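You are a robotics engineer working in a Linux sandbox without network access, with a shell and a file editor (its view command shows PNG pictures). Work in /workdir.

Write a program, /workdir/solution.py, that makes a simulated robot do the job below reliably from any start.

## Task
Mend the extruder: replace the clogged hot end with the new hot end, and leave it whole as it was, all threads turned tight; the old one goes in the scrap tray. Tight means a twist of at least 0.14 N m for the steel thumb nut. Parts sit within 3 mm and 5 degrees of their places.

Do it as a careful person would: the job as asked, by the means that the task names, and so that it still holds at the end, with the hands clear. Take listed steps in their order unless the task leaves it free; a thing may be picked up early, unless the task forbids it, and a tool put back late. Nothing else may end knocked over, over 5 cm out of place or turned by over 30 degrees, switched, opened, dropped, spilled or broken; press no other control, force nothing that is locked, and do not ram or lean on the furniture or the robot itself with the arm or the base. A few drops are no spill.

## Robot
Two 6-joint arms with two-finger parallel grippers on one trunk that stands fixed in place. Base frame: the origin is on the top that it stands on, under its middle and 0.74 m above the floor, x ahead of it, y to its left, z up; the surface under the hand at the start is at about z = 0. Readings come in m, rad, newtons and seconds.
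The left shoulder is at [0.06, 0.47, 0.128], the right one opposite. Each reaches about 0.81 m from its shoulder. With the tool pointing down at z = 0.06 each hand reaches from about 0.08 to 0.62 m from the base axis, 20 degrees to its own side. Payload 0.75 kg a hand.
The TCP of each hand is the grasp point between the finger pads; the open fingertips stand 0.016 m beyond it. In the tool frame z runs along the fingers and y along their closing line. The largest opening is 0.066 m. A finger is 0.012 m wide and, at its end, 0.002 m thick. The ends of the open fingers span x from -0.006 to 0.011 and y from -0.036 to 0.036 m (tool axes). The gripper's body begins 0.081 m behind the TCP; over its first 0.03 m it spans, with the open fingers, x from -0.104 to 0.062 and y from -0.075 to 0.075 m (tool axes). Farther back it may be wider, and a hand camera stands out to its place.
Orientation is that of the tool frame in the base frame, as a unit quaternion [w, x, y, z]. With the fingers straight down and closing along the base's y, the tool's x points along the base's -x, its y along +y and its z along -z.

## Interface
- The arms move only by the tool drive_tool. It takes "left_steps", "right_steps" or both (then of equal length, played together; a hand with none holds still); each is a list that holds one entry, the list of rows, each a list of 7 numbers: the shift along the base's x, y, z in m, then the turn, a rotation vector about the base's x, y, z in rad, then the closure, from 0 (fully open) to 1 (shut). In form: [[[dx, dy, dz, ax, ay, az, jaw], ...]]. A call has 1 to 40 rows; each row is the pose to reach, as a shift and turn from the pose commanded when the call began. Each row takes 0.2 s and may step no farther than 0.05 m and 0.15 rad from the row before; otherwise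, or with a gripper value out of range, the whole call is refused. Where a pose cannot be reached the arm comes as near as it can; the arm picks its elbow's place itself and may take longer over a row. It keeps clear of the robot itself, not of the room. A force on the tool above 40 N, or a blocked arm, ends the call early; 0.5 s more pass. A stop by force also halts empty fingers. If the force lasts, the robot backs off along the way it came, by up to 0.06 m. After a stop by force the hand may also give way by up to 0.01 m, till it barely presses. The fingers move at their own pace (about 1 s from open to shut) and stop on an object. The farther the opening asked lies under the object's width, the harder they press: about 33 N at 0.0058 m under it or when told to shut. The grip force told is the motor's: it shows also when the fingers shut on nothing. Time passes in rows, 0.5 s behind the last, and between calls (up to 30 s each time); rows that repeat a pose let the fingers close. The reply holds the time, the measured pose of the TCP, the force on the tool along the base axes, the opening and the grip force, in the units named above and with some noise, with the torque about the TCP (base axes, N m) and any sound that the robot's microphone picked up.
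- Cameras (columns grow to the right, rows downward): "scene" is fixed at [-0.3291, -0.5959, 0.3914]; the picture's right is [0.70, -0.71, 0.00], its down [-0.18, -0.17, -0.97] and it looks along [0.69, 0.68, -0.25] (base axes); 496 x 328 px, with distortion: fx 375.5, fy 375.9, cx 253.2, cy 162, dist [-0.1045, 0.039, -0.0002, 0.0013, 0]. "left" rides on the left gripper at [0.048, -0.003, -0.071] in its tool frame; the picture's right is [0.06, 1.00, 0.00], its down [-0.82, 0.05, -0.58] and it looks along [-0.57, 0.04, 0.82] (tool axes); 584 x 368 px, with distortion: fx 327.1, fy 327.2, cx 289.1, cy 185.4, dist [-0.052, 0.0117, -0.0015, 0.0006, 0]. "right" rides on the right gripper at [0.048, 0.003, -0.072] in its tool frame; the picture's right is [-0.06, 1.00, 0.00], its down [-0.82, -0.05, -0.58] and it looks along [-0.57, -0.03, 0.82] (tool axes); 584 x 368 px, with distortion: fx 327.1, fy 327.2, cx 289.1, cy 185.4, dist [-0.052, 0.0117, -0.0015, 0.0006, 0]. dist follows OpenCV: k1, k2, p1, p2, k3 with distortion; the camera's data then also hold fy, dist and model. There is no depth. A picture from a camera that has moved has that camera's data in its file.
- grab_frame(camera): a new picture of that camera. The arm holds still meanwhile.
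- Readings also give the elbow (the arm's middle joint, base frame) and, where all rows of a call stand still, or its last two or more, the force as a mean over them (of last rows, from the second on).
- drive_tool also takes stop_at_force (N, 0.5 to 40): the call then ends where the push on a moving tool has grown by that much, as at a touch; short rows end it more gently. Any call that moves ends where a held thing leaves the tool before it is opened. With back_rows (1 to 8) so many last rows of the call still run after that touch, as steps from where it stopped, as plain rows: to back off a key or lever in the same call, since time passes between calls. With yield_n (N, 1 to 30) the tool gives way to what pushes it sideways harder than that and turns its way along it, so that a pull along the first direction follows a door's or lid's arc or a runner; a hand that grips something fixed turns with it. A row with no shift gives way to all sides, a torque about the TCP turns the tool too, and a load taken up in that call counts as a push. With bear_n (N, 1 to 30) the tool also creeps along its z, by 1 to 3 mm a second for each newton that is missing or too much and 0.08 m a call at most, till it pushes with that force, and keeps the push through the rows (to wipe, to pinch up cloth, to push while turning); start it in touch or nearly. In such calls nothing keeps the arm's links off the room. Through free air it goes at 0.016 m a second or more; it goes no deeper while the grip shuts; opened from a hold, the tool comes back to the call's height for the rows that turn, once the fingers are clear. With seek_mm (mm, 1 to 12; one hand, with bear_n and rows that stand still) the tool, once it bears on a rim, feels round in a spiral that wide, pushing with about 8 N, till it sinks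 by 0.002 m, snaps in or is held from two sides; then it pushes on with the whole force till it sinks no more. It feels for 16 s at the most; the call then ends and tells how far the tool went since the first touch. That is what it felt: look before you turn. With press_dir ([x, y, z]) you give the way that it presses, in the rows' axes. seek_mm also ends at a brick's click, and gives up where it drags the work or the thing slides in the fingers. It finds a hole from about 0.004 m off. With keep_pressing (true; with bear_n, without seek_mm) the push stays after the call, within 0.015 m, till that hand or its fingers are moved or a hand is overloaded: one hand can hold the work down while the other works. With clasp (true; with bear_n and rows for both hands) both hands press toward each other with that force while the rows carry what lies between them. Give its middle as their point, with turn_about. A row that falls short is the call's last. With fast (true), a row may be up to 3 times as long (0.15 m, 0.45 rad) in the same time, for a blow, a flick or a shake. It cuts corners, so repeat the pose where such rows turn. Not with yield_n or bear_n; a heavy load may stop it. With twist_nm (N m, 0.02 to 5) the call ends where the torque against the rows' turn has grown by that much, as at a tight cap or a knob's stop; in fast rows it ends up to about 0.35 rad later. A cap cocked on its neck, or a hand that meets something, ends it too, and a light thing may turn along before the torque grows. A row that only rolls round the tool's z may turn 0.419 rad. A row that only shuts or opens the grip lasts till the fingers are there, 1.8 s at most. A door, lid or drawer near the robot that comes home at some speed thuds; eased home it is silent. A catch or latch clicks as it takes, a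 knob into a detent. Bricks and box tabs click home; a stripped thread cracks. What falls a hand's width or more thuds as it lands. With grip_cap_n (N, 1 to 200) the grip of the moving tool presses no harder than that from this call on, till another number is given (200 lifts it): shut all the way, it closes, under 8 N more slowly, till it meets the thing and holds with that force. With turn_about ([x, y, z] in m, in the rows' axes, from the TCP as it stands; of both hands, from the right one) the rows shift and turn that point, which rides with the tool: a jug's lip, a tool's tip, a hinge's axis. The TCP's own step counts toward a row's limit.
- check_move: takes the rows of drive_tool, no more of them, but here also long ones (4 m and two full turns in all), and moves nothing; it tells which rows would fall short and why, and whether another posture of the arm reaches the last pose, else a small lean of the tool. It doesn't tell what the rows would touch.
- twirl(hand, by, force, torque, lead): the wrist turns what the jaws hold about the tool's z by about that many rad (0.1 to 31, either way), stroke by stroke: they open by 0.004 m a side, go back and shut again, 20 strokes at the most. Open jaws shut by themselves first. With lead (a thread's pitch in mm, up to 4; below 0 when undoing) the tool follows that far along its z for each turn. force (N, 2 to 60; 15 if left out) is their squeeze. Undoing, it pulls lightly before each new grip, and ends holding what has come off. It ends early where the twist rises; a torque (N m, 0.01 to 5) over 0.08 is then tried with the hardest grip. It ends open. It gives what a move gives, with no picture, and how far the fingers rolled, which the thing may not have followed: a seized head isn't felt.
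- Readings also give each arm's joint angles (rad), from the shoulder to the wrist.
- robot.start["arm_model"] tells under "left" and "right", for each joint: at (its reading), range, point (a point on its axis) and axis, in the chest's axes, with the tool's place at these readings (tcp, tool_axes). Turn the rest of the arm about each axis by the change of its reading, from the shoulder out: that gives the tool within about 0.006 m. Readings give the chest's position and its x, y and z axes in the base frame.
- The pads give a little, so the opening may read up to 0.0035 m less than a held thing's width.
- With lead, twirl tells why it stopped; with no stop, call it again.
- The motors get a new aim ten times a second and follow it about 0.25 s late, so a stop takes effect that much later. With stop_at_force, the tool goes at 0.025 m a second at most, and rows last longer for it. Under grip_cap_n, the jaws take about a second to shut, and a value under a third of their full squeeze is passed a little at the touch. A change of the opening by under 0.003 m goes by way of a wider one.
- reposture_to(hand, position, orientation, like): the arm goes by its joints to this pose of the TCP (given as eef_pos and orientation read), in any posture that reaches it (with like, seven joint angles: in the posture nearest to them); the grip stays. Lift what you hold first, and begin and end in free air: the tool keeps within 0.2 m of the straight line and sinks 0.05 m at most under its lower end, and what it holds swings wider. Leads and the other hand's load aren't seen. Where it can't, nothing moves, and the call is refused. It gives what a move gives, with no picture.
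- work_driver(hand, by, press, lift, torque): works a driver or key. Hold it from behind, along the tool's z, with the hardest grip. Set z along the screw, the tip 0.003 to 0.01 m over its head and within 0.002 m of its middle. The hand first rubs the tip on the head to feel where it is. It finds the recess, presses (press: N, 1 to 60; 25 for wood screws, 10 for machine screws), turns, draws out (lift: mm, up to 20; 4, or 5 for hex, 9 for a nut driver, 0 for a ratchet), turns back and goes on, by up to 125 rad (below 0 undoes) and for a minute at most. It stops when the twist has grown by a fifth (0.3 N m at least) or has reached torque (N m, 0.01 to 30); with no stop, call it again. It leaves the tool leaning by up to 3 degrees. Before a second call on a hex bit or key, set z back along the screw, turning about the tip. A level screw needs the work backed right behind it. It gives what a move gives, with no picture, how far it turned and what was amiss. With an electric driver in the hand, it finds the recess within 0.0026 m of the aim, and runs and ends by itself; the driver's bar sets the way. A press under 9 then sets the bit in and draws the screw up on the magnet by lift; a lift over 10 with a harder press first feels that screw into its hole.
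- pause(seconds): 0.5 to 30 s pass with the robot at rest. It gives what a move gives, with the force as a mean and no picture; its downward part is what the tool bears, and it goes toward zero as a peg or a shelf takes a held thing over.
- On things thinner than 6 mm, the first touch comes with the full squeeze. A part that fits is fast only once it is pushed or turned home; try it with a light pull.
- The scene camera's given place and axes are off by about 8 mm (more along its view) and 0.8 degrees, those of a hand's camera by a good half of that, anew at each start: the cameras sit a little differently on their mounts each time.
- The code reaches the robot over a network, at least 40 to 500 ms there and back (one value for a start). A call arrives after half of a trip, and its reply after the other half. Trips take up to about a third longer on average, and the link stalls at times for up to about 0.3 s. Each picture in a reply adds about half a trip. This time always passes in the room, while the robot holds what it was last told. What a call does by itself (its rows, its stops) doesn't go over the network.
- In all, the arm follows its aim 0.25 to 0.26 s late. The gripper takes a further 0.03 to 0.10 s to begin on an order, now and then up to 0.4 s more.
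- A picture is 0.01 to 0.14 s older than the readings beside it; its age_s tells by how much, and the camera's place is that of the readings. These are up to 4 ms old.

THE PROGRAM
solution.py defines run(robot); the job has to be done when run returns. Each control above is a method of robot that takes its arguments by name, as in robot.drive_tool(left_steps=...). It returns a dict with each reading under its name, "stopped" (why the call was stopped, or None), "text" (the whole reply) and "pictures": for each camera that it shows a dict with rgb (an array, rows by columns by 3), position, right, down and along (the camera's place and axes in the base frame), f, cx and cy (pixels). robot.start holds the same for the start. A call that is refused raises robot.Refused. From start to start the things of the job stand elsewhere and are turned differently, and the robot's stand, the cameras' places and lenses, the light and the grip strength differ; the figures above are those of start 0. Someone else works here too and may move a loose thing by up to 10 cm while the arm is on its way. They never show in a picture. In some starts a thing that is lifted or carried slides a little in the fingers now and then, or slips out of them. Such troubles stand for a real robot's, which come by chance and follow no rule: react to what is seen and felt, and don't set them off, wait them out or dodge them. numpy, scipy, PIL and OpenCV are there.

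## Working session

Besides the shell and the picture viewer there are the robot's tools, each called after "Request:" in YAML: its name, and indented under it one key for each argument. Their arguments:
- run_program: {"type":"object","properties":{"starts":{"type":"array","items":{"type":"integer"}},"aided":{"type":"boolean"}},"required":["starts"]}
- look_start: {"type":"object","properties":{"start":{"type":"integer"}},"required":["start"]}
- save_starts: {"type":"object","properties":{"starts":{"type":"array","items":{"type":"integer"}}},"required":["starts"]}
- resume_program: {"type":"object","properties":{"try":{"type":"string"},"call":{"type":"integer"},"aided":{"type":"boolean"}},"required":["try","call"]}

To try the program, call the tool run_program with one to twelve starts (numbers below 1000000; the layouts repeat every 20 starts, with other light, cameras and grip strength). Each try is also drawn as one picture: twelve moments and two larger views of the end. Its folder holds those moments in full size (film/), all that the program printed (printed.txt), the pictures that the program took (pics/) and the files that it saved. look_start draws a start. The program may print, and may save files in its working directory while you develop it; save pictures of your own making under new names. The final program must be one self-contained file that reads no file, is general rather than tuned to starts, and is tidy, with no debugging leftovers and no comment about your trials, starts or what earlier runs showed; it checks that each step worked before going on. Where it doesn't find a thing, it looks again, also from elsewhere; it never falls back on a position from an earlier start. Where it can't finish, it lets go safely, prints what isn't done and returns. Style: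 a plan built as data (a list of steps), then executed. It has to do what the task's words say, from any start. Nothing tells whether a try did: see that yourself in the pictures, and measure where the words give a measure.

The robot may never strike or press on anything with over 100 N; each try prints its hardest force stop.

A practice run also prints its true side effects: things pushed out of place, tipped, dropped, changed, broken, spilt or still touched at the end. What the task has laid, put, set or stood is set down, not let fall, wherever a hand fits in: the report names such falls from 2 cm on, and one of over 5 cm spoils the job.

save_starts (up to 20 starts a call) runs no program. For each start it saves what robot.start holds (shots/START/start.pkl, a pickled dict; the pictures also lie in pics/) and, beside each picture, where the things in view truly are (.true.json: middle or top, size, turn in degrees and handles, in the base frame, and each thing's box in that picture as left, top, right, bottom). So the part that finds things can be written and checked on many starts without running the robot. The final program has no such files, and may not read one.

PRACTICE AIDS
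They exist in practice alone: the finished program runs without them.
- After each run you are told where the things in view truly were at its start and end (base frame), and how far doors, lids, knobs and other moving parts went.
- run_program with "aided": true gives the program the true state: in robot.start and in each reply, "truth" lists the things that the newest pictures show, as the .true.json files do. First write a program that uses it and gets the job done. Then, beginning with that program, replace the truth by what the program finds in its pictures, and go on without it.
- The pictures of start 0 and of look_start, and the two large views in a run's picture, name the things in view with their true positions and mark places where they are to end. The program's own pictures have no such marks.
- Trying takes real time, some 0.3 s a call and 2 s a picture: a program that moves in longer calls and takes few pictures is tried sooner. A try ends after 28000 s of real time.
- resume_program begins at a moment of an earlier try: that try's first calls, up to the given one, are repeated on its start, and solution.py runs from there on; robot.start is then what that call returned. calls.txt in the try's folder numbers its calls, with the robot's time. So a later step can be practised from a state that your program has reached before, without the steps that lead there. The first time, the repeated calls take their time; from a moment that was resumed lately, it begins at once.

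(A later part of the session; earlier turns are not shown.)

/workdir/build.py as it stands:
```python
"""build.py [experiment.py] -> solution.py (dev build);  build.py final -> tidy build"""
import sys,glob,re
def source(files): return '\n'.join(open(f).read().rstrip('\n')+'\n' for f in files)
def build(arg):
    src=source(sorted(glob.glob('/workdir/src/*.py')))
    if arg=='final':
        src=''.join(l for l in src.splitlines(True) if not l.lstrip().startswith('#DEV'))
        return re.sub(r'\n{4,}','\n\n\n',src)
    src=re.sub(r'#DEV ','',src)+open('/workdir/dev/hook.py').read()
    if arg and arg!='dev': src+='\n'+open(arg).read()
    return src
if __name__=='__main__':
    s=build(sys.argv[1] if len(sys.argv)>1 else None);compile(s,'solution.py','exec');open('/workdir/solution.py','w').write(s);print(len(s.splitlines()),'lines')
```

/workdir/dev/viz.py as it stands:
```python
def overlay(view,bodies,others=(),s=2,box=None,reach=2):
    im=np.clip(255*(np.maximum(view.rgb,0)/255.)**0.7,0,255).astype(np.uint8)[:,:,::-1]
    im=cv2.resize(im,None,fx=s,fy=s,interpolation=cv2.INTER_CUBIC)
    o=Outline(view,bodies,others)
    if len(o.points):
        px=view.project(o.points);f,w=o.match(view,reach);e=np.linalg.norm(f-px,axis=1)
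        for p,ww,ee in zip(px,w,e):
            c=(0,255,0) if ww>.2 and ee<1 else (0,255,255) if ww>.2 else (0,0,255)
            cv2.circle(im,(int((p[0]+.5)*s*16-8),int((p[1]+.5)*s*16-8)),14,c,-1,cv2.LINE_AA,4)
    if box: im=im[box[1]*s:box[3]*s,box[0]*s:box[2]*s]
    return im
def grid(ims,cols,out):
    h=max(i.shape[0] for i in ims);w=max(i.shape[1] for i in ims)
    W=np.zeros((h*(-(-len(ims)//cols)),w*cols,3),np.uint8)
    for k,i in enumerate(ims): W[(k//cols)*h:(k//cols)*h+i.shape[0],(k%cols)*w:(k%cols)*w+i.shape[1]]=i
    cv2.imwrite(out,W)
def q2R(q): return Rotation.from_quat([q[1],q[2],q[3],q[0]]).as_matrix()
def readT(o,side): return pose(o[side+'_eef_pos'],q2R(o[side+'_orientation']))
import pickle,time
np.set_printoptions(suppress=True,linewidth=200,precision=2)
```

```bash
cd /workdir && cat src/f_scene.py src/g_way.py
```

```text
# ---------------------------------------------------------------- the things on the table

PAD = np.array([2.5, 0.72, 14.0]) * MM         # where the finger pads meet a part, in the tool's frame
DEEP_PAD = np.array([3.4, 0.72, 11.0]) * MM
TURNS = [place_mm(0, 0, 0, yaw) for yaw in range(0, 360, 15)]
CELL = 5 * MM                                  # the table is mapped in cells, 0.6 m to each side of the stand
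CELLS = np.moveaxis(np.mgrid[-120:121, -120:121, 0:1][..., 0], 0, -1) * CELL
LYING = place_mm(0, 0, 0, pitch=-82.5)         # a hot end that rests on its collar and its heater


class Grip:
    """A way to hold a part; pose is the tool's, in the part's frame."""

    def __init__(self, point, width, opening, yaw=0, tilt=0, roll=0, pad=PAD, cost=0.0):
        self.pose = place_mm(*point, yaw, tilt) @ pose(axes=DOWN) @ place_mm(0, 0, 0, roll) @ pose(-pad)
        self.width, self.opening, self.cost = width * MM, opening * MM, cost


class Thing:
    """A thing on the table. Its pose is in the stand's frame or, while it is held, in the tool's."""

    def __init__(self, name, solids, T=None, rests=(np.eye(4),)):
        self.name, self.solids, self.pose, self.found, self.holder = name, solids, T, T is not None, None
        self.points = cloud(solids, 4 * MM)
        self.box = np.array([self.points.min(0), self.points.max(0)])
        self.middle = self.box.mean(0)
        self.rests = [shifted(rest, -carry(rest, self.points)[:, 2].min() * UP) for rest in rests]

    def where(self):
        return self.pose if self.holder is None else self.holder.tool() @ self.pose

    def centre(self):
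        return carry(self.where(), self.middle)

    def gap(self, points, reach=0.1):
        """About how far each point is from the thing, up to the reach."""
        local = carry(inverse(self.where()), points)
        near = np.maximum(self.box[0] - local, local - self.box[1]).max(1) < reach
        gaps = np.full(len(points), np.inf)
        if near.any():
            gaps[near] = np.min([solid.gap(local[near]) for solid in self.solids], 0)
        return np.minimum(gaps, reach)


class Part(Thing):
    """A part of the extruder. It is free of its seat once it has risen by the given height."""

    def __init__(self, name, solids, seat, rise, grips, round_=False, **rest):
        super().__init__(name, solids, **rest)
        self.seat, self.rise, self.grips, self.round = seat, rise * MM, grips, round_
        self.grip, self.twist = None, 0.0

    def turned(self, T):
        """The poses that look the same as T and that it may be gripped in."""
        return [T @ turn for turn in TURNS] if self.round and abs(T[2, 2]) > 0.8 else [T]

    def off_seat(self):
        """Shift and turn from the seat to the part; the turn of a round one about its axis doesn't count."""
        T = self.where()
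        return np.r_[T[:3, 3] - self.seat[:3, 3], np.cross(UP, T[:3, 2])] if self.round else between(self.seat, T)

    def near_seat(self):
        return norm(self.off_seat()[:2]) < 6 * MM and -6 * MM < self.off_seat()[2] < self.rise


def nut(name, stud):
    return Part(name, NUT, place_mm(*stud, 98), STUD_TOP - 98, [Grip((0, 0, 4), 18.5, 32)], True)


def hot_end_part(name, solids):
    grips = [Grip((0, 0, 14), 11, 30, tilt=tilt, pad=DEEP_PAD, cost=abs(tilt - 57) / 15) for tilt in (65, 57, 49, 41)]
    return Part(name, solids, place_mm(*SOCKET, 80), 59.5, grips, True, rests=[LYING])


def seen_as(material, views):
    """The cells of the table where any of the views shows this material."""
    return np.any([(suits > 0.6) & seen for suits, seen in (view.shows(CELLS, material) for view in views)], 0)


class Scene:
    """What is known of the hands and of the things around them."""

    def __init__(self, robot):
        self.robot, self.calibration = robot, Calibration()
        self.hands = [Hand(robot, side, self.calibration) for side in ("right", "left")]
        self.parts = {part.name: part for part in (
            nut("right nut", STUDS[0]), nut("left nut", STUDS[1]),
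            Part("motor unit", MOTOR, place_mm(0, 0, 92), STUD_TOP - 92,
                 [Grip((10, 0, 27), 34, 50, yaw) for yaw in (0, 180)]),
            Part("clamp plate", PLATE, place_mm(-2, 0, 80), STUD_TOP - 80,
                 [Grip((0, 0, 5), 53.5, 66, yaw) for yaw in (90, 270)]),
            hot_end_part("clogged hot end", OLD_HOT_END), hot_end_part("new hot end", NEW_HOT_END))}
        self.stand, self.rack, self.tray = Thing("stand", STAND), Thing("rack", RACK), Thing("tray", TRAY)
        self.things = [self.stand, self.rack, self.tray, *self.parts.values()]
        self.untouched, self.room = True, None

    def bodies(self, view, but=()):
        """The known bodies that this view may show."""
        bodies = [(fingers(view.opening, margin=1.5), view.tool)]
        for thing in self.things:
            if thing.found and thing not in but:
                bodies.append((thing.solids, view.tool @ thing.pose if thing.holder is view.hand else thing.where()))
        return bodies

    # Sightings that tell where the hand truly is

    def sight_fingers(self, view):
        """Learns from the fingers' edges how the camera sits on the hand; tells whether they were found."""
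        hand, eye, tool = view.hand, view.pose, view.tool

        def motion(state):
            return eye @ inverse(hand.mount(state)) @ inverse(tool)

        centre = tool[:3, 3]
        doubt = self.calibration.doubt(motion, centre)
        fit = fit_edges([(view, [])], [(fingers(view.opening, FINGER), tool)], centre, doubt + spread(1, 0.2),
                        doubt[:3].max() > MM)
        #DEV note('fingers', hand.side, mmdeg(fit.twist), round(fit.share, 2), fit.count)
        found = fit.share > 0.7 and fit.count > 200
        if found:
            self.calibration.learn(motion, fit, spread(0.3, 0.2))
            hand.place(view)
        return found

    def stand_fit(self, view, T, deviation, built):
        """Fits the stand, with these parts on it, near the pose T."""
        bodies = [(STAND, T)] + [(part.solids, T @ part.seat) for part in built]
        others = self.bodies(view, [self.stand] + built)
        return fit_edges([(view, others)], bodies, carry(T, [0, 0, 0.09]), deviation, deviation[:2].max() > 2.5 * MM)

    def built(self):
        return [part for part in self.parts.values() if self.untouched and part.name != "new hot end"]

    def sight_stand(self, view, guess=None):
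        """Learns from the stand's edges where the camera truly was; tells whether they were found."""
        hand, eye, centre = view.hand, view.pose, np.array([0, 0, 0.09])

        def motion(state):
            return eye @ inverse(hand.tool(view.q, state) @ hand.mount(state))

        if guess is None:
            deviation = 1.5 * self.calibration.doubt(motion, centre) + spread(1.5, 0.7)
            fit = self.stand_fit(view, np.eye(4), deviation, self.built())
        else:
            fit = self.stand_fit(view, guess, spread(2, 1), self.built())
            whole = fit.motion @ guess
            twist = np.r_[carry(whole, centre) - centre, rotvec(whole[:3, :3])]
            fit = Fit(twist, centre, fit.covariance, fit.share, fit.count)
        #DEV note('stand', hand.side, mmdeg(fit.twist), 'sd', mmdeg(np.sqrt(np.diag(fit.covariance))), round(fit.share, 2), fit.count)
        found = fit.share > 0.5 and fit.count > 60
        if found:
            self.calibration.learn(motion, fit, spread(0.15, 0.08))
            hand.place(view)
        return found

    def spot_extruder(self, view):
        """The stand's pose as this view has it, found from the blue knob on the motor unit, or None."""
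        knob = carry(self.parts["motor unit"].seat, np.array(KNOB) * MM)
        best, found = 0, None
        for pixels in blobs((view.suits[BLUE] > 0.5) & view.valid, 12):
            at = view.on_level(pixels.mean(0), knob[2])
            width = np.sqrt(len(pixels)) * norm(at - view.pose[:3, 3]) / view.f
            if not 4 * MM < width < 13 * MM:
                continue
            for turn in np.array([0, 25, -25]) * DEG:
                T = pose(at - rot(turn * UP) @ knob, rot(turn * UP))
                fit = self.stand_fit(view, T, spread([3, 3, 12], [4, 4, 6]), self.built())
                #DEV note('  knob', at.round(3), round(width / MM, 1), turn, mmdeg(fit.twist), round(fit.share, 2), fit.count)
                if fit.share > 0.55 and fit.count > max(best, 120):
                    best, found = fit.count, fit.motion @ T
                    break
        return found

    # Finding things

    def take_frame(self, T):
        """Makes the frame of the stand, which stands at T, the frame of the job."""
        base = inverse(T) @ self.calibration.base()
        self.calibration.state[24:] = [base[0, 3], base[1, 3], heading(base[:3, 0])]
        base = self.calibration.base()
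        self.stand.pose, self.stand.found = np.eye(4), True
        for part in self.built():
            part.pose, part.found = part.seat, True
        self.things.append(Thing("trunk", TRUNK, base))
        for hand in self.hands:
            self.things.append(Thing("foot of an arm", ARM_FOOT, base @ pose(hand.chain.points[0] * [1, 1, 0])))

    def map_table(self, views):
        """Notes how far the bare table reaches round each cell."""
        bare = cv2.morphologyEx(seen_as(TABLE, views).astype(np.uint8), cv2.MORPH_OPEN, np.ones((3, 3), np.uint8))
        self.room = cv2.distanceTransform(bare, cv2.DIST_L2, 5) * CELL

    def spot_leaflet(self, views):
        """Finds the leaflet's foot, the longest straight line where paper begins behind the stand."""
        bare = self.room > 0
        rim = CELLS[seen_as(WHITE, views) & ~bare & np.roll(bare, 2, 0)]
        best = 40
        for yaw in range(-35, 36):
            T = place_mm(0, 0, 0, yaw)
            depth, along, _ = carry(inverse(T), rim).T
            for front in np.arange(0.04, 0.33, 3 * MM):
                near = (np.abs(depth - front - CELL) < CELL) & (rim[:, 0] < 0.36)
                if near.sum() > best:
                    best, foot = near.sum(), T @ pose([front, np.median(along[near]), 0])
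        if best > 40:
            along = np.arange(-LEAFLET_WIDTH, LEAFLET_WIDTH, 5.0)
            free = along[self.room_at(carry(foot, np.outer(along, [0, MM, 0]) + [0.02, 0, 0])) > 1.5 * CELL]
            ends = [max(free[free < 0], default=along[0]), min(free[free > 0], default=along[-1])]
            self.things.append(Thing("leaflet", leaflet(ends), foot))
            #DEV note('leaflet', best, show(inverse(self.calibration.base()) @ foot @ place_mm(LEAFLET_DEPTH / 2, np.mean(ends), 0)), np.diff(ends))

    def blind_spots(self):
        """Patches of the table, the nearest first, that neither were seen bare nor have a known thing on them."""
        cells = CELLS.reshape(-1, 3) + 2 * MM * UP
        clear = np.min([thing.gap(cells, reach=0.02) for thing in self.things if thing.found and not thing.holder], 0)
        unknown = (clear.reshape(self.room.shape) > CELL) & (self.room == 0)
        unknown = cv2.morphologyEx(unknown.astype(np.uint8), cv2.MORPH_OPEN, np.ones((2, 2), np.uint8))
        patches = [CELLS[patch[:, 1], patch[:, 0]] for patch in blobs(unknown, 8, 40) if len(patch) < 900]
        return sorted(patches, key=lambda patch: norm(patch.mean(0)))

    def room_at(self, points):
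        index = np.clip(np.rint(points[:, :2] / CELL).astype(int) + len(CELLS) // 2, 0, len(CELLS) - 1)
        return self.room[index[:, 0], index[:, 1]]

    def strangers(self, view, but):
        """The patches of this view that the known things don't explain, each with the height of what is under it."""
        y, x = np.mgrid[0:view.size[1]:2, 0:view.size[0]:2]
        pixels = np.c_[x.ravel(), y.ravel()]
        depth, material = view.cast(pixels, self.bodies(view, but) + [(TABLE_TOP, np.eye(4))])
        heights = (view.pose[2, 3] + view.rays(pixels)[:, 2] * np.minimum(depth, 2.0)).reshape(x.shape)
        odd = (view.suits[material.reshape(x.shape), y, x] < 0.25) & view.valid[y, x]
        odd = cv2.morphologyEx(odd.astype(np.uint8), cv2.MORPH_OPEN, np.ones((3, 3), np.uint8))
        odd = cv2.morphologyEx(odd, cv2.MORPH_CLOSE, np.ones((3, 3), np.uint8))
        return [(patch * 2, np.median(heights[patch[:, 1], patch[:, 0]])) for patch in blobs(odd, 25)]

    def likeness(self, view, thing, T, others):
        """How well the colours in the view suit the thing at this pose, and how much of it is in sight."""
        pixels = view.project(carry(T, thing.points[::1 + len(thing.points) // 250]))
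        depth, material = view.cast(pixels, [(thing.solids, T)])
        x, y, seen = view.lookup(pixels)
        hit = np.isfinite(depth) & (material != HIDDEN)
        seen = seen & hit & (view.cast(pixels, others)[0] > depth - 3 * MM)
        suits = np.where(material == ANY, 1 - view.suits[TABLE, y, x], view.suits[material, y, x])
        return (suits[seen].mean(), seen.sum() / hit.sum()) if seen.sum() > 10 else (0.0, 0.0)

    def match(self, view, thing, T, deviation, axes=np.eye(3)):
        """The thing's pose, if the view shows it near T. The deviation is along the given axes."""
        frame, local = pose(axes=axes.T), copy(view)
        local.pose = frame @ view.pose
        others = self.bodies(view, [thing])
        fit = fit_edges([(local, [(solids, frame @ B) for solids, B in others])], [(thing.solids, frame @ T)],
                        carry(frame @ T, thing.middle), deviation)
        T = inverse(frame) @ fit.motion @ frame @ T
        alike = self.likeness(view, thing, T, others)[0]
        #DEV note('match', thing.name, getattr(view, 'n', ''), mmdeg(fit.twist), 'sd', mmdeg(np.sqrt(np.diag(fit.covariance))), 'share %.2f' % fit.share, fit.count, 'alike %.2f' % alike)
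        return T if fit.share > 0.45 and fit.count >= 20 and alike > 0.6 else None

    def search(self, views, thing):
        """Looks for the thing anywhere in these views; tells whether it was found."""
        guesses, size = [], np.sqrt(np.prod(np.sort(thing.box[1] - thing.box[0])[1:]))
        materials = np.unique(np.hstack([solid.material for solid in thing.solids]))
        length = thing.box[1] - thing.box[0]
        anchors = [thing.middle + part * length * UP for part in ((0, 0.2, -0.2) if length.argmax() == 2 else (0,))]
        for view in views:
            others = self.bodies(view, [thing])
            for pixels, level in self.strangers(view, [thing]):
                middle = pixels.mean(0)
                away = norm(view.on_level(middle, level + thing.middle[2]) - view.pose[:3, 3])
                colours = view.suits[materials[materials < ANY]][:, pixels[:, 1], pixels[:, 0]].max(0).mean()
                if away > 0.5 or colours < 0.3 or not 0.4 < 2 * np.sqrt(len(pixels)) * away / view.f / size < 1.6:
                    continue
                tried = []
                for T, anchor in ((turn @ rest, anchor) for rest in thing.rests for turn in TURNS for anchor in anchors):
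                    centre = carry(T, anchor)
                    T = shifted(T, view.on_level(middle, level + centre[2]) - centre)
                    alike, shown = self.likeness(view, thing, T, others)
                    tried.append((alike * np.sqrt(shown) - 0.4 * away, view, T))
                guesses += sorted(tried, key=lambda guess: -guess[0])[:2]
        for score, view, T in sorted(guesses, key=lambda guess: -guess[0])[:8]:
            #DEV note('guess', thing.name, view.n, round(score, 2), show(T))
            T = self.match(view, thing, T, spread([size * 80 + 3, size * 80 + 3, 3], [3, 3, 9])) if score > 0.25 else None
            if T is not None:
                thing.pose, thing.found = T, True
                return True
        return False

# ---------------------------------------------------------------- finding room for the hands

BACK = pose([0, 0, -45 * MM])                  # from a grip to where the hand looks at the part first
SIGHT = unit([-0.42, 0, 1])                    # a line from the camera, in the tool's axes, that the fingers leave free
WIDE_BERTH = 14 * MM


@lru_cache(None)
def gripper_points(opening_mm):
    """Points on the gripper, in the tool's frame, and how far each has to keep from things."""
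    h = opening_mm / 2
    body = [board((-104, 62), (-75, 75), (-125, -81), HIDDEN), board((32, 66), (-20, 20), (-81, -58), HIDDEN),
            *(board((-30, 25), y, (-81, -40), HIDDEN) for y in ((h + 5, h + 42), (-h - 42, -h - 5)))]
    points = np.vstack([cloud(fingers(opening_mm * MM)[::2], 3 * MM), cloud(body, 9 * MM)])
    return points, np.clip(0.11 * (15 * MM - points[:, 2]), 0, 9 * MM) + 1.5 * MM


def clearance(scene, hand, q, opening, but=(), berth=0.0):
    """The room round the arm and its load at these joint angles, as a multiple of what is needed."""
    tool, (shoulder, elbow, wrist) = hand.tool(q), hand.skeleton(q)
    points, margins = gripper_points(round(opening / MM))
    if hand.load and hand.load not in but:
        load = carry(hand.load.pose, hand.load.points[::3])
        points, margins = np.vstack([points, load]), np.r_[margins, np.full(len(load), 1.5 * MM)]
    points = carry(tool, points)
    upper = elbow - shoulder
    along = np.clip((points - shoulder) @ upper / (upper @ upper), 0, 1)
    gaps = np.minimum(np.linalg.norm(points - shoulder - along[:, None] * upper, axis=1) - 45 * MM, points[:, 2])
    bones = np.vstack([np.linspace(elbow, wrist, 8), np.linspace(wrist, carry(tool, [0, 0, -0.14]), 3)])
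    gaps, thickness = np.r_[gaps, bones[:, 2] - 45 * MM], np.r_[np.zeros(len(points)), np.full(len(bones), 45 * MM)]
    points, margins = np.vstack([points, bones]), np.r_[margins, np.full(len(bones), 8 * MM)]
    for thing in scene.things:
        if thing.pose is not None and thing.holder is None and thing not in but:
            gaps = np.minimum(gaps, thing.gap(points, reach=thickness + 35 * MM) - thickness)
    return float((gaps / (margins + berth)).min())


def route(scene, hand, goal):
    """Joint angles that lead up, across and down to the goal, no higher than needed; or None."""
    def room(q, berth=0.0):
        return clearance(scene, hand, q, hand.opening, berth=berth)

    def leg(q, level, inward):
        T = hand.tool(q)
        rise = max(level - T[2, 3], 0.0)
        towards = unit((hand.skeleton(q)[0] - T[:3, 3]) * [1, 1, 0])
        path = hand.line(shifted(T, rise * (UP + inward * towards)), q, 15 * MM) if rise else []
        least = min(1.0, room(q) - 0.2) if path else None
        return [q] + path if path is not None and all(room(p) >= least for p in path) else None

    lowest = min(hand.tool()[2, 3], hand.tool(goal)[2, 3])
    for inward, berth in ((0, WIDE_BERTH), (0.7, WIDE_BERTH), (0, WIDE_BERTH / 3), (-0.7, WIDE_BERTH / 3)):
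        for level in np.arange(lowest, max(lowest, 0.33) + 0.01, 0.025):
            up, down = leg(hand.q, level, inward), leg(goal, level, inward)
            if up and down:
                far = norm(hand.tool(up[-1])[:3, 3] - hand.tool(down[-1])[:3, 3])
                across = np.linspace(up[-1], down[-1], 2 + int(max(far / 0.02, np.abs(down[-1] - up[-1]).max() / 0.12)))
                if all(room(q, berth) >= 1 for q in across):
                    return up[1:] + list(across[1:]) + down[-2::-1]
    return None


def travel(scene, hand, T):
    """Takes the hand to the pose T, after the other one has made way."""
    for other in scene.hands:
        if other is not hand:
            park(scene, other)
    goal = hand.joints(T)
    path = None if goal is None else route(scene, hand, goal)
    #DEV note('travel', hand.side, show(T)[:3], None if path is None else (len(path), round(max(hand.tool(q)[2, 3] for q in path), 3)))
    if path is None:
        raise Trouble("there is no free way for the " + hand.side + " hand")
    hand.follow(path)


def overhead(scene, hand, x, y, z, yaw=0):
    """A pose with the fingers down, in the base frame and mirrored for the right hand."""
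    return scene.calibration.base() @ place_mm(x, hand.outward * y, z, hand.outward * yaw) @ pose(axes=DOWN)


def park(scene, hand):
    if not hand.parked:
        path = route(scene, hand, hand.joints(overhead(scene, hand, 250, 400, 310)))
        if path is None:
            raise Trouble("the " + hand.side + " hand cannot make way")
        hand.follow(path)
        hand.parked = True


def strain(hand, q):
    """How awkward a posture is: far out, close in, or near the wrist's stops."""
    shoulder, _, wrist = hand.skeleton(q)
    reach = norm(wrist - shoulder)
    return (2 * reach + 25 * max(reach - 0.53, 0) + 15 * max(0.25 - reach, 0) + 0.2 * abs(q[3])
            + 3 * max(0.7 - q[4], q[4] - 2.0, 0) + 2 * max(abs(q[5]) - 2.6, 0))


def stance(scene, hand, part, T, grip, held=None):
    """What it costs to have the part at T in this grip, to come and go; infinite where there is no room."""
    tool = T @ (grip.pose if held is None else inverse(held))
    q = hand.joints(tool)
    if q is None:
        return np.inf
    rise = part.rise + 15 * MM if norm(T[:3, 3] - part.seat[:3, 3]) < 10 * MM else 35 * MM
    rooms = []
    for other, opening in ((tool, grip.opening), (tool @ BACK, FULL_OPENING), (shifted(tool, rise * UP), grip.opening)):
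        near = hand.joints(other, q)
        rooms.append(0 if near is None else clearance(scene, hand, near, opening, [part]))
        if rooms[-1] < 1:
            return np.inf
    return grip.cost + strain(hand, q) - sum(min(room, 2.5) for room in rooms) / 2


def onward_costs(scene, part, grips, ends):
    """For each hand and grip, the least cost of the poses where the part may go; these may be None for any."""
    return {(hand, grip): 0.0 if ends is None else min((stance(scene, hand, part, T, grip) for T in ends), default=np.inf)
            for hand in scene.hands for grip in grips}


def best_grip(scene, part, at, onward):
    """The hand, the part's pose and the grip that suit best to take the part from there, or None."""
    choices = [(cost + stance(scene, hand, part, T, grip), hand, T, grip)
               for (hand, grip), cost in onward.items() if cost < np.inf for T in part.turned(at)]
    best = min(choices, key=lambda choice: choice[0], default=(np.inf,))
    #DEV if best[0] < np.inf: note('best grip', part.name, round(best[0], 2), best[1].side, show(best[2] @ best[3].pose), sum(c[0] < np.inf for c in choices))
    return best[1:] if best[0] < np.inf else None


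def best_place(scene, part, poses, enough=60):
    """Of the first of these poses that the held part can be brought to, the one that suits best."""
    choices = []
    for T in poses:
        cost = stance(scene, part.holder, part, T, part.grip, part.pose)
        if cost < np.inf:
            turn = np.abs(part.holder.joints(T @ inverse(part.pose)) - part.holder.q)[3:].sum()
            choices.append((cost + 0.1 * turn, T))
        if len(choices) == enough:
            break
    if not choices:
        raise Trouble("there is no room to put the " + part.name)
    return min(choices, key=lambda choice: choice[0])[1]


def free_spots(scene, part, hand):
    """Poses for the part on the bare table, out of the way of the other work; the handiest come first."""
    half = norm(part.box[1] - part.box[0]) / 2
    cells = CELLS[::4, ::4][scene.room[::4, ::4] > 25 * MM]
    reach = np.linalg.norm((cells - hand.skeleton(hand.q)[0])[:, :2], axis=1)
    cells, reach = cells[(reach > 0.2) & (reach < 0.54)], reach[(reach > 0.2) & (reach < 0.54)]
    costs = np.linalg.norm(cells, axis=1) + 0.8 * np.abs(reach - 0.36)
    others = [thing for thing in scene.things if thing.pose is not None and thing is not part]
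    for thing in others:
        wanted = half + (70 if thing is scene.stand or thing.name == "new hot end" else 45) * MM
        costs += 4 * (wanted - thing.gap(cells + 3 * MM * UP, reach=wanted))
    for cell in cells[np.argsort(costs)][:80]:
        for T in (turn @ part.rests[0] for turn in TURNS[::2]):
            T = shifted(T, (cell - carry(T, part.middle)) * [1, 1, 0])
            points = carry(T, part.points[::5])
            if scene.room_at(points).min() > 15 * MM and min(thing.gap(points).min() for thing in others) > 28 * MM:
                yield T


def places_in_tray(scene, part):
    """Poses for a hot end that lies on the floor of the tray."""
    for x, y in ((0, 0), (22, 0), (-22, 0), (0, 18), (0, -18)):
        for T in (turn @ part.rests[0] for turn in TURNS):
            T = shifted(T, np.array([x, y, 4]) * MM - carry(T, part.middle) * [1, 1, 0])
            if (np.abs(carry(T, part.points)[:, :2]).max(0) < np.array([64, 44]) * MM).all():
                yield scene.tray.pose @ T


def viewpoint(target, yaw, pitch, distance, hand):
    """The tool's pose from which its camera sees the target, in front of the fingertips."""
    axes = place_mm(0, 0, 0, yaw, pitch)[:3, :3] @ DOWN
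    return pose(target - axes @ (hand.mount()[:3, 3] + distance * SIGHT), axes)


def viewpoints(scene, points, distance, but=()):
    """The hands and poses from which these points are best seen, the best first."""
    choices = []
    for hand in scene.hands:
        for yaw, pitch in ((yaw, pitch) for yaw in range(0, 360, 45) for pitch in (0, 15, -20)):
            T = viewpoint(points.mean(0), yaw, pitch, distance, hand)
            q = hand.joints(T)
            if q is not None and clearance(scene, hand, q, FULL_OPENING, berth=WIDE_BERTH) >= 1:
                view = hand.imagine(q)
                shown = view.in_sight(points, scene.bodies(view, but)).mean()
                choices.append((strain(hand, q) - 6 * shown + 0.05 * np.abs(q - hand.q).sum() + 0.4 * hand.parked, hand, T))
    return [choice[1:] for choice in sorted(choices, key=lambda choice: choice[0])]
```

```bash
cd /workdir && cat src/h_looking.py; sed -n 1,260p src/i_steps.py
```

```text
# ---------------------------------------------------------------- looking around

SWEEP = [(130, 40, 0), (110, 260, 0), (240, 260, 0), (270, 390, -90), (280, 160, -90), (160, 150, -135),
         (220, 270, 180)]                                                     # x, y and yaw of the hand, high up
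ROUND_THE_STAND = [(0, 0, 230), (-45, -15, 230), (-90, -20, 230), (-90, 0, 200), (-125, -10, 200), (-60, 0, 190),
                   (-20, -25, 190), (35, 0, 190), (-70, -30, 190), (-10, 0, 165)]    # yaw, pitch and distance


def look_from(scene, hand, T):
    """A view from this pose with the fingers open, or None if the hand can't get there."""
    q = hand.joints(T)
    if q is None or route(scene, hand, q) is None:
        return None
    travel(scene, hand, T)
    hand.set_opening(FULL_OPENING)
    return hand.look()


def sweep(scene, hand):
    """Views of this hand's side of the table, one after the other."""
    for x, y, yaw in SWEEP:
        view = look_from(scene, hand, overhead(scene, hand, x, y, 285, yaw))
        if view:
            yield view


def circle(scene, hand, farther=0.0):
    """Views of the stand from several sides."""
    for yaw, pitch, distance in ROUND_THE_STAND:
        T = viewpoint(np.array([0, 0, 0.09]), hand.outward * yaw, pitch, distance * MM + farther, hand)
        view = look_from(scene, hand, T)
        if view:
            yield view


def find_extruder(scene):
    """Finds the stand, whose frame is the frame of the job from then on."""
    for view in (view for hand in scene.hands for view in sweep(scene, hand)):
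        scene.sight_fingers(view)
        T = scene.spot_extruder(view)
        if T is not None:
            scene.take_frame(T)
            T = view.hand.tool(view.q) @ inverse(view.tool) @ T
            scene.sight_stand(view.hand.place(view), T)
            return
    raise Trouble("the extruder is not in sight")


def calibrate(scene, side):
    """Learns how this hand truly stands, from its own fingers and from the stand."""
    hand = scene.hands[side == "left"]
    for view in circle(scene, hand, 50 * MM):
        if scene.sight_fingers(view):
            T = scene.spot_extruder(view)
            if T is not None and scene.sight_stand(view, T):
                break
    else:
        raise Trouble("the " + side + " camera doesn't show the fingers and the extruder")
    if sum(scene.sight_fingers(view) & scene.sight_stand(view) for view in circle(scene, hand)) < 2:
        raise Trouble("the " + side + " hand has too few views of the extruder")


def survey(scene):
    """Maps the bare table and finds what stands on it."""
    views = [view for hand in scene.hands[::-1] for view in sweep(scene, hand)]
    scene.map_table(views)
    if not any(thing.name == "leaflet" for thing in scene.things):
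        scene.spot_leaflet(views)
    for thing in (scene.rack, scene.tray, scene.parts["new hot end"]):
        scene.search(views, thing)
    for thing in (scene.tray, scene.parts["new hot end"]):
        if not thing.found:
            find(scene, thing)


def watch(scene, points, distance, count, but=()):
    """Views of these points from so many sides, one after the other."""
    used = []
    for hand, T in viewpoints(scene, points, distance, but):
        if len(used) < count and all(T[:3, 0] @ axis < 0.5 for axis in used):
            view = look_from(scene, hand, T)
            if view:
                used.append(T[:3, 0])
                yield view


def spot(scene, view, thing):
    """Finds the thing in this view, near where it was or else anywhere; tells whether it is there."""
    T = scene.match(view, thing, thing.pose, spread([4, 4, 2], [2.5, 2.5, 4]))
    if T is not None:
        thing.pose = T
    thing.found = T is not None or scene.search([view], thing)
    return thing.found


def find(scene, thing):
    """Looks for a thing where it last was, then all over the table, then into the corners."""
    thing.found = False
    if thing.pose is not None:
        points = carry(thing.pose, thing.points[::1 + len(thing.points) // 60])
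        for view in watch(scene, points, 0.24, 2, [thing]):
            scene.sight_stand(view)
            if spot(scene, view, thing):
                return
        views = []
        for view in (view for hand in sorted(scene.hands, key=lambda hand: hand.parked) for view in sweep(scene, hand)):
            views.append(view)
            if scene.search([view], thing):
                return
        scene.map_table(views)
    for patch in scene.blind_spots()[:12]:
        if any(scene.search([view], thing) for view in watch(scene, patch + 10 * MM * UP, 0.24, 2, [thing])):
            return
    raise Trouble("the " + thing.name + " is not in sight")


def look_in_hand(scene, part, view=None):
    """Finds how the part lies in the fingers."""
    hand = part.holder
    view = view or hand.look()
    for deviation in (spread([2, 1, 2], [2, 4, 2]), spread([6, 2, 6], [4, 14, 4])):
        T = scene.match(view, part, view.tool @ part.pose, deviation, view.tool[:3, :3])
        if T is not None:
            part.pose = inverse(view.tool) @ T
            #DEV note('in hand', part.name, mmdeg(between(inverse(part.grip.pose), part.pose)))
            return True
    return False

# ---------------------------------------------------------------- taking and putting

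SHIFTING_GRIPS = [Grip((0, 0, z), width, width + 16, tilt=tilt, roll=roll, pad=DEEP_PAD, cost=cost + abs(tilt - 83) / 40)
                  for z, width, cost in ((-11, 17, 0), (12, 11, 0.7), (-43, 14.5, 1.0))
                  for tilt in (83, 63, 103) for roll in (0, 180)]
NEARBY = [(0, 0), (0, 0), (1.3, 0), (-1.3, 0), (0, 1.3), (0, -1.3), (1.8, 1.8), (-1.8, -1.8), (1.8, -1.8), (-1.8, 1.8)]


def close_on(hand, part, grip):
    hand.set_opening(0)
    if abs(hand.opening - grip.width) > 3 * MM:
        raise Trouble("the fingers haven't got the " + part.name)


def take_hold(hand, part, grip):
    part.pose, part.holder, part.grip, hand.load = inverse(hand.tool()) @ part.pose, hand, grip, part


def reach_for(scene, part, onward):
    """Brings a hand before the part and looks at it, till it lies still there; gives the hand and the grip."""
    for _ in range(5):
        if not part.found:
            find(scene, part)
        choice = best_grip(scene, part, part.pose, onward)
        if choice is None:
            return None
        hand, part.pose, grip = choice
        before = part.pose @ grip.pose
        travel(scene, hand, before @ BACK)
        hand.set_opening(FULL_OPENING)
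        view = hand.look()
        if part.near_seat():
            scene.sight_stand(view)
        if spot(scene, view, part) and norm(between(before, part.pose @ grip.pose) / spread(7, 10)) < 1:
            return hand, grip
    raise Trouble("the " + part.name + " is not where it was seen")


def pick_up(scene, part, onward):
    """Grips the part and lifts it clear; tells whether there was room for a hand."""
    choice = reach_for(scene, part, onward)
    if choice is None:
        return False
    hand, grip = choice
    T, rise = part.pose @ grip.pose, part.rise + 8 * MM if part.near_seat() else 22 * MM
    hand.set_opening(grip.opening)
    hand.settle(T @ BACK, PAD, 1.5 * MM, 3)
    if hand.creep(T @ pose([0, 0, -4 * MM])) > 5 * MM:
        raise Trouble("the fingers met something beside the " + part.name)
    hand.settle(T, PAD, 0.7 * MM, 5)
    close_on(hand, part, grip)
    take_hold(hand, part, grip)
    above = shifted(hand.tool(), rise * UP)
    if hand.creep(above, 9 * MM) > 9 * MM:
        raise Trouble("the " + part.name + " sticks")
    hand.straight(above)
    if not look_in_hand(scene, part):
        raise Trouble("the " + part.name + " doesn't lie right in the fingers")
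    return True


def back_off(hand, opening):
    hand.set_opening(opening)
    hand.straight(hand.tool() @ BACK)


def release(scene, part):
    """Lets go of the part where it rests, draws back and checks that it is still there."""
    hand = part.holder
    hand.relax()
    hand.let_go()
    back_off(hand, part.grip.opening)
    hand.set_opening(FULL_OPENING)
    view = hand.look()
    if part.near_seat():
        scene.sight_stand(view)
    if not spot(scene, view, part):
        find(scene, part)


def set_down(scene, part, T):
    """Lowers the held part to the pose T, till it is felt to rest there, and lets go."""
    hand = part.holder
    travel(scene, hand, shifted(T, 18 * MM * UP) @ inverse(part.pose))
    look_in_hand(scene, part)
    hand.settle(shifted(T, 6 * MM * UP) @ inverse(part.pose), PAD, 2 * MM, 2)
    left = hand.creep(shifted(T, -20 * MM * UP) @ inverse(part.pose), 4 * MM)
    #DEV note('set down', part.name, 'height', round(left / MM - 20, 1))
    if not 4 * MM < left < 29 * MM:
        raise Trouble("the " + part.name + " doesn't come to rest where it should")
    release(scene, part)


def set_aside(scene, part):
    set_down(scene, part, best_place(scene, part, free_spots(scene, part, part.holder), 16))


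def fetch(scene, part, ends):
    """Picks up the part in a grip that suits one of these poses; if need be, it is first moved to a free spot."""
    for _ in range(3):
        if part.holder:
            return
        onward = onward_costs(scene, part, part.grips, ends)
        if not pick_up(scene, part, onward):
            shifting = SHIFTING_GRIPS if part.name.endswith("hot end") else part.grips
            if not pick_up(scene, part, onward_costs(scene, part, shifting, None)):
                break
            spots = (T for T in free_spots(scene, part, part.holder) if best_grip(scene, part, T, onward))
            set_down(scene, part, best_place(scene, part, spots, 8))
    if not part.holder:
        raise Trouble("no hand can get at the " + part.name)


def enter(scene, part, seat, depth):
    """Brings the held part over its seat and lets the studs or the hole take it, by up to this depth."""
    hand, entry = part.holder, part.box[0, 2] * UP

    def over(height, shift=(0, 0)):
        return shifted(seat, np.r_[shift, 0] * MM + (part.rise + height) * UP) @ inverse(part.pose)

    def align(height, shift, within):
        view = hand.look()
        seen = scene.sight_stand(view) & look_in_hand(scene, part, view)
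        hand.settle(over(height, shift), carry(part.pose, entry), within)
        return seen

    travel(scene, hand, over(18 * MM))
    if not align(8 * MM, (0, 0), 1.5 * MM):
        raise Trouble("the " + part.name + " and the stand are not both in sight")
    for shift in NEARBY:
        align(3 * MM, shift, 0.4 * MM)
        hand.lean(seat[2, 3] + part.rise - depth - part.where()[2, 3])
        #DEV note('enter', part.name, shift, mmdeg(part.off_seat()))
        if part.off_seat()[2] < part.rise - 3 * MM:
            return
        hand.lean(depth)
        hand.straight(over(7 * MM))
    raise Trouble("the " + part.name + " doesn't find its seat")


def seated(part):
    off = part.off_seat()
    #DEV note('off seat', part.name, mmdeg(off))
    return part.found and not part.holder and norm(off[:3]) < 2.2 * MM and norm(off[3:]) < 3.5 * DEG


# ---------------------------------------------------------------- the nuts

STROKE = 5.4                   # rad; nearly all that the wrist can roll
PITCH = 0.7 * MM
BESIDE_MOTOR = 25.5 * MM       # the opening at which the fingers pass between a nut and the motor
WRIST_STIFFNESS = 5.0          # N m for each rad that the wrist's roll trails its command
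TIGHT, FIRM = 0.14, 0.24       # N m: what the job asks for, and what is aimed at


def round_nut(hand, part, height, roll):
    """The tool's pose with the pads round a nut at this height over its seat, and the wrist rolled so far."""
    T = shifted(part.seat, height * UP) @ part.grips[0].pose
    q = hand.joints(T) if hand.joints(T) is not None else hand.joints(T @ place_mm(0, 0, 0, 90))
    if q is None:
        return None
    yaw = heading(hand.tool(q)[:3, 0]) - heading(T[:3, 0]) + q[5] - roll
    return shifted(part.seat, height * UP) @ pose(axes=rot(yaw * UP)) @ part.grips[0].pose


def nut_hand(scene, part):
    """The hand that reaches this nut's stud with the least strain."""
    def cost(hand):
        T = round_nut(hand, part, 30 * MM, 0.0)
        return np.inf if T is None else strain(hand, hand.joints(T))
    return min(scene.hands, key=cost)


def come_to_nut(scene, part, roll):
    """Puts the open fingers round a nut that is on its stud; gives the hand and the nut's height."""
    hand = nut_hand(scene, part)
    travel(scene, hand, round_nut(hand, part, 38 * MM, roll))
    hand.set_opening(FULL_OPENING)
    view = hand.look()
    if not (scene.sight_stand(view) and spot(scene, view, part) and part.near_seat()):
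        raise Trouble("the " + part.name + " is not seen on its stud")
    height = max(part.off_seat()[2], 0.0) if part.off_seat()[2] > 1.2 * MM else 0.0
    hand.set_opening(BESIDE_MOTOR)
    hand.settle(round_nut(hand, part, height + 13 * MM, roll), PAD, 0.8 * MM, 6)
    if hand.creep(round_nut(hand, part, height + 2 * MM, roll)) > 5 * MM:
        raise Trouble("the fingers met something beside the " + part.name)
    hand.settle(round_nut(hand, part, height, roll), PAD, 0.7 * MM, 4)
    return hand, height


def grip_again(hand, part, height, roll):
    """Opens the fingers a little, rolls the wrist back and grips the nut anew."""
    hand.set_opening(BESIDE_MOTOR)
    hand.spin(hand.aim[5] - roll, PAD)
    hand.settle(round_nut(hand, part, height, roll), PAD, 1.3 * MM, 4)
    close_on(hand, part, part.grips[0])


def comes_off(hand):
    """Whether the nut in the fingers follows a light pull; if not, the pull is taken back."""
    aim = hand.aim
    behind = hand.lean(8 * MM)
    #DEV note('pull', round(behind / MM, 1))
    if behind > 5 * MM:
        hand.send([aim])
    return behind <= 5 * MM


def unscrew(scene, part):
    """Turns the nut off its stud, and ends holding it."""
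    hand, height = come_to_nut(scene, part, STROKE / 2)
    close_on(hand, part, part.grips[0])
    scene.untouched = False
    for _ in range(16):
        rise = PITCH * STROKE / (2 * np.pi) * (height < 4.2 * MM)
        hand.spin(STROKE, PAD, rise)
        height += rise
        part.pose = shifted(part.seat, height * UP)
        if height > 3.8 * MM and comes_off(hand):
            grip = part.grips[0]
            part.pose = hand.tool() @ inverse(grip.pose)
            take_hold(hand, part, grip)
            hand.straight(shifted(hand.tool(), 16 * MM * UP))
            if not look_in_hand(scene, part):
                raise Trouble("the " + part.name + " doesn't lie right in the fingers")
            return
        grip_again(hand, part, height, STROKE / 2)
    raise Trouble("the " + part.name + " doesn't come off")


def start_thread(scene, part):
    """Sets the held nut on its stud and turns it till the thread has taken it; gives the hand."""
    hand = part.holder
    wanted = round_nut(hand, part, 20 * MM, -STROKE / 2) @ part.pose
    enter(scene, part, part.seat @ pose(axes=rot(heading(wanted[:3, 0]) * UP)), 9 * MM)
    middle, height = part.pose[:3, 3], part.off_seat()[2]
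    hand.let_go()
    for _ in range(4):
        hand.spin(-STROKE, middle, -PITCH)
        if not comes_off(hand):
            hand.relax()
            return hand
        hand.lean(-9 * MM)
        hand.relax()
        grip_again(hand, part, height, -STROKE / 2)
        middle = PAD
    raise Trouble("the thread doesn't take the " + part.name)


def twist_home(hand):
    """Turns the gripped nut on in short steps till the twist is firm or grows no more; gives the most that was felt."""
    slack, twists = hand.aim[5] - hand.q[5], []
    for _ in range(22):
        hand.spin(-0.12, PAD)
        twists.append(WRIST_STIFFNESS * (hand.aim[5] - hand.q[5] - slack))
        #DEV note('  twist', round(hand.q[5], 3), round(twists[-1], 3))
        if twists[-1] >= FIRM or len(twists) - np.argmax(twists) > 5:
            break
    hand.relax()
```

```bash
cd /workdir && sed -n 260,443p src/i_steps.py; cat dev/hook.py dev/env.py dev/tp.py
```

```text
    hand.relax()
    return max(twists)


def screw_down(hand, part, height):
    """Runs the nut down its thread and makes it tight."""
    tries, best = 0, 0.0
    for _ in range(20):
        grip_again(hand, part, height, -STROKE / 2)
        if best < 0.1 and hand.spin(-STROKE, PAD, -PITCH * (height > 0), twist_nm=0.11):
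            height = max(height - PITCH * STROKE / (2 * np.pi), 0.0)
            continue
        if best < 0.1:
            grip_again(hand, part, height, -STROKE / 2)
        best = max(best, twist_home(hand))
        if best >= 0.1:
            height, tries = 0.0, tries + 1
        if best >= FIRM - 0.03 or tries == 3:
            break
    part.pose, part.twist = part.seat, best
    #DEV note('tightened', part.name, round(best, 3), tries)


# ---------------------------------------------------------------- the steps of the job

def off_the_extruder(part):
    return part.found and not part.holder and part.centre()[2] < 45 * MM and norm(part.centre()[:2]) > 50 * MM


def take_off_nut(scene, name):
    part = scene.parts[name]
    if not part.found:
        find(scene, part)
    if not part.holder and part.near_seat():
        unscrew(scene, part)
    take_off(scene, name)


def take_off(scene, name):
    part = scene.parts[name]
    if not part.found:
        find(scene, part)
    if not off_the_extruder(part):
        fetch(scene, part, None)
        set_aside(scene, part)
    if not off_the_extruder(part):
        raise Trouble("the " + name + " is not on the table")


def in_tray(scene, part):
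    local = carry(inverse(scene.tray.pose) @ part.where(), part.points)
    return part.found and not part.holder and (np.abs(local).max(0) < np.array([78, 58, 45]) * MM).all()


def scrap(scene, name):
    part = scene.parts[name]
    if not part.found:
        find(scene, part)
    if not part.holder:
        find(scene, scene.tray)
    if not in_tray(scene, part):
        fetch(scene, part, list(places_in_tray(scene, part)))
        for _ in range(3):
            T, before = best_place(scene, part, places_in_tray(scene, part)), scene.tray.pose
            travel(scene, part.holder, shifted(T, 50 * MM * UP) @ inverse(part.pose))
            if not spot(scene, part.holder.look(), scene.tray):
                raise Trouble("the tray is not where it was")
            if norm(between(before, scene.tray.pose) / spread(8, 8)) < 1:
                break
        set_down(scene, part, best_place(scene, part, places_in_tray(scene, part)))
    if not in_tray(scene, part):
        raise Trouble("the " + name + " is not in the tray")


def put_on(scene, name):
    part = scene.parts[name]
    if not part.found:
        find(scene, part)
    if not seated(part):
        fetch(scene, part, part.turned(part.seat))
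        hand, seat = part.holder, best_place(scene, part, part.turned(part.seat))
        enter(scene, part, seat, 8 * MM)
        hand.creep(shifted(seat, -8 * MM * UP) @ inverse(part.pose), 6 * MM)
        #DEV note('lowered', mmdeg(part.off_seat()))
        if part.off_seat()[2] > 4 * MM:
            raise Trouble("the " + name + " sticks above its seat")
        release(scene, part)
    if not seated(part):
        raise Trouble("the " + name + " doesn't sit right")
    part.pose = part.seat


def put_on_nut(scene, name):
    part = scene.parts[name]
    if not part.found:
        find(scene, part)
    if not part.holder and part.near_seat():
        hand, height = come_to_nut(scene, part, -STROKE / 2)
    else:
        fetch(scene, part, part.turned(part.seat)[::6])
        hand, height = start_thread(scene, part), 3.5 * MM
    screw_down(hand, part, height)
    back_off(hand, BESIDE_MOTOR)
    hand.set_opening(FULL_OPENING)
    view = hand.look()
    if not (scene.sight_stand(view) and spot(scene, view, part) and seated(part)):
        raise Trouble("the " + name + " is not down on the motor unit")
    if part.twist < TIGHT + 0.02:
        raise Trouble("the " + name + " is not tight")
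    part.pose = part.seat


def clear_hands(scene):
    for hand in scene.hands:
        park(scene, hand)


PLAN = [("find the extruder", find_extruder),
        ("calibrate the right hand", calibrate, "right"),
        ("calibrate the left hand", calibrate, "left"),
        ("find the tray and the new hot end", survey),
        ("take off the right nut", take_off_nut, "right nut"),
        ("take off the left nut", take_off_nut, "left nut"),
        ("take off the motor unit", take_off, "motor unit"),
        ("take off the clamp plate", take_off, "clamp plate"),
        ("lay the clogged hot end in the scrap tray", scrap, "clogged hot end"),
        ("put in the new hot end", put_on, "new hot end"),
        ("put on the clamp plate", put_on, "clamp plate"),
        ("put on the motor unit", put_on, "motor unit"),
        ("screw on the right nut", put_on_nut, "right nut"),
        ("screw on the left nut", put_on_nut, "left nut"),
        ("take the hands away", clear_hands)]
ATTEMPTS = 4


def get_clear(scene):
    """After trouble, lifts a held part off whatever it touches, and draws empty fingers back."""
    for hand in scene.hands:
        if hand.parked:
            continue
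        hand.relax()
        part = hand.load
        if part:
            rise = part.rise + 10 * MM - part.off_seat()[2] if part.near_seat() else 15 * MM
            if hand.creep(shifted(hand.tool(), rise * UP), 9 * MM) < 9 * MM:
                continue
            hand.relax()
            hand.let_go().found = False
        if clearance(scene, hand, hand.q, hand.opening, berth=WIDE_BERTH) < 1 or hand.closure == 1:
            back_off(hand, min(max(hand.opening + 7 * MM * (hand.closure == 1), BESIDE_MOTOR), FULL_OPENING))


def safely(action, *arguments):
    """Runs the action; gives what went wrong, or None."""
    try:
        action(*arguments)
    except (Trouble, arguments[0].robot.Refused) as trouble:
        #DEV note('TROUBLE', action.__name__, trouble); print('trouble', arguments[0].robot.n, action.__name__, str(trouble)[:100])
        return str(trouble)
    return None


def give_up(scene):
    for hand in scene.hands:
        if hand.load:
            safely(set_aside, scene, hand.load)
        safely(park, scene, hand)


def run(robot):
    #DEV robot = Tape(robot)
    scene = Scene(robot)
    for number, (title, action, *arguments) in enumerate(PLAN):
        #DEV note('=====', title, robot.n); keep(scene, number)
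        for _ in range(ATTEMPTS):
            trouble = safely(action, scene, *arguments)
            if trouble is None:
                break
            safely(get_clear, scene)
        else:
            give_up(scene)
            print("Stopped, because " + trouble + ". Not done: " + "; ".join(step[0] for step in PLAN[number:]) + ".")
            return
    print("The extruder is mended.")

# ---- dev only
import pickle as _pk, time as _time, os as _os
np.set_printoptions(suppress=True,linewidth=220,precision=2)
def note(*a): print(*a,file=open('log.txt','a'))
def mmdeg(t): return (np.r_[np.array(t[:3])/MM,np.array(t[3:])/DEG]).round(2)
def show(T): return mmdeg(np.r_[T[:3,3],rotvec(T[:3,:3])])
class Tape:
    def __init__(s,r):
        s.r=r;s.start=r.start;s.Refused=r.Refused;s.n=0;s.t=r.start['time'];s.f=open('tape.pkl','wb');_pk.dump(r.start,s.f)
    def __getattr__(s,k):
        def call(**kw):
            s.n+=1
            try: o=getattr(s.r,k)(**kw)
            except s.r.Refused as e:
                note('REFUSED',k,e);raise
            s.t=o.get('time',s.t)
            _pk.dump((k,kw,o),s.f);s.f.flush()
            if k!='grab_frame':
                side=kw.get('hand') or ('left' if 'left_steps' in kw else 'right')
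                extra=[l for l in o['text'].split('\n') if not l.startswith(('left_','right_','chest','time','left joints allow','right joints allow'))]
                note(' #%d %.0fs'%(s.n,s.t),k[:5],side[0],len(kw[side+'_steps'][0]) if k=='drive_tool' else '',{a:b for a,b in kw.items() if not a.endswith('steps') and a!='hand'} or '','F',o.get(side+'_force'),'Tz',o.get(side+'_ft_torque',[0]*3)[2],'w',o.get(side+'_gripper_width'),o.get(side+'_gripper_force'),o['stopped'] or '',extra or '')
            else: note(' #%d pic'%s.n,kw['camera'])
            return o
        return call

_place=Hand.place
def _rec(self,view):
    _place(self,view)
    if isinstance(self.robot,Tape) and view.rgb is not self.blank.rgb:
        if not hasattr(view,'n'): view.n=self.robot.n
        with open('views.pkl','ab') as f: _pk.dump((view.n,self.side,view.pose,view.tool,view.opening),f)
    return view
Hand.place=_rec

def keep(sc,number):
    """pickles what is known before each step (for offline work)"""
    _pk.dump(dict(n=sc.robot.n,state=sc.calibration.state,cov=sc.calibration.covariance,room=sc.room,untouched=sc.untouched,
        things=[(t.name,t.pose,t.found,t.box) for t in sc.things],hands=[(h.q,h.aim,h.sag,h.closure,h.parked,h.opening) for h in sc.hands]),open('known%02d.pkl'%number,'wb'))
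import sys;sys.path.insert(0,'/workdir');sys.path.insert(0,'/workdir/dev')
from build import build
exec(compile(build('dev'),'sol','exec'))
from tp import tape
exec(open('/workdir/dev/viz.py').read())
def note(*a): print(*a)
class Fake:
    class Refused(Exception): pass
    def __init__(s,start): s.start=start

def views(run):
    T=tape(run);f=open(f'/workdir/runs/{run}/views.pkl','rb');D={}
    while True:
        try: n,side,P,tool,op=pickle.load(f)
        except Exception: break
        D[n]=(side,P,tool,op)
    def get(n):
        side,P,tool,op=D[n];v=View(T[n][2]['pictures'][side]);v.pose=P;v.tool=tool;v.opening=op;v.n=n;return v
    return get,sorted(D)
def scene_of(run):
    T=tape(run);sc=Scene(Fake(T[0][2]));sc.calibration.state=pickle.load(open(f'/workdir/runs/{run}/state.pkl','rb'));get,ns=views(run);V=[]
    for n in ns:
        v=get(n);v.hand=sc.hands[list(T[n][2]['pictures'])[0]=='left'];V.append(v)
    return sc,V
"""tp.py RUN cols scale n1 n2 ... : montage of tape pictures -> pics/m.png ; optional CROP=x0,y0,x1,y1"""
import sys,pickle,os,numpy as np,cv2
def tape(run):
    f=open(f'/workdir/runs/{run}/tape.pkl','rb');out=[('start',{},pickle.load(f))]
    while True:
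        try: out.append(pickle.load(f))
        except Exception: return out
if __name__=='__main__':
    T=tape(sys.argv[1]);cols=int(sys.argv[2]);s=float(sys.argv[3]);ims=[]
    ns=[int(a) for a in sys.argv[4:]] or [i for i,t in enumerate(T) if t[0]=='grab_frame']
    for n in ns:
        im=np.array(list(T[n][2]['pictures'].values())[0]['rgb'])[:,:,::-1]
        if 'CROP' in os.environ: x0,y0,x1,y1=map(int,os.environ['CROP'].split(','));im=im[y0:y1,x0:x1]
        im=cv2.resize((255*(im/255.)**.8).astype(np.uint8),None,fx=s,fy=s,interpolation=cv2.INTER_CUBIC if s>1 else cv2.INTER_AREA);cv2.putText(im,str(n),(3,14),0,.5,(0,255,255),1);ims.append(im)
    h=max(i.shape[0] for i in ims);w=max(i.shape[1] for i in ims);W=np.zeros((h*(-(-len(ims)//cols)),w*cols,3),np.uint8)
    for k,i in enumerate(ims): W[(k//cols)*h:(k//cols)*h+i.shape[0],(k%cols)*w:(k%cols)*w+i.shape[1]]=i
    cv2.imwrite('/workdir/pics/m.png',W)
```

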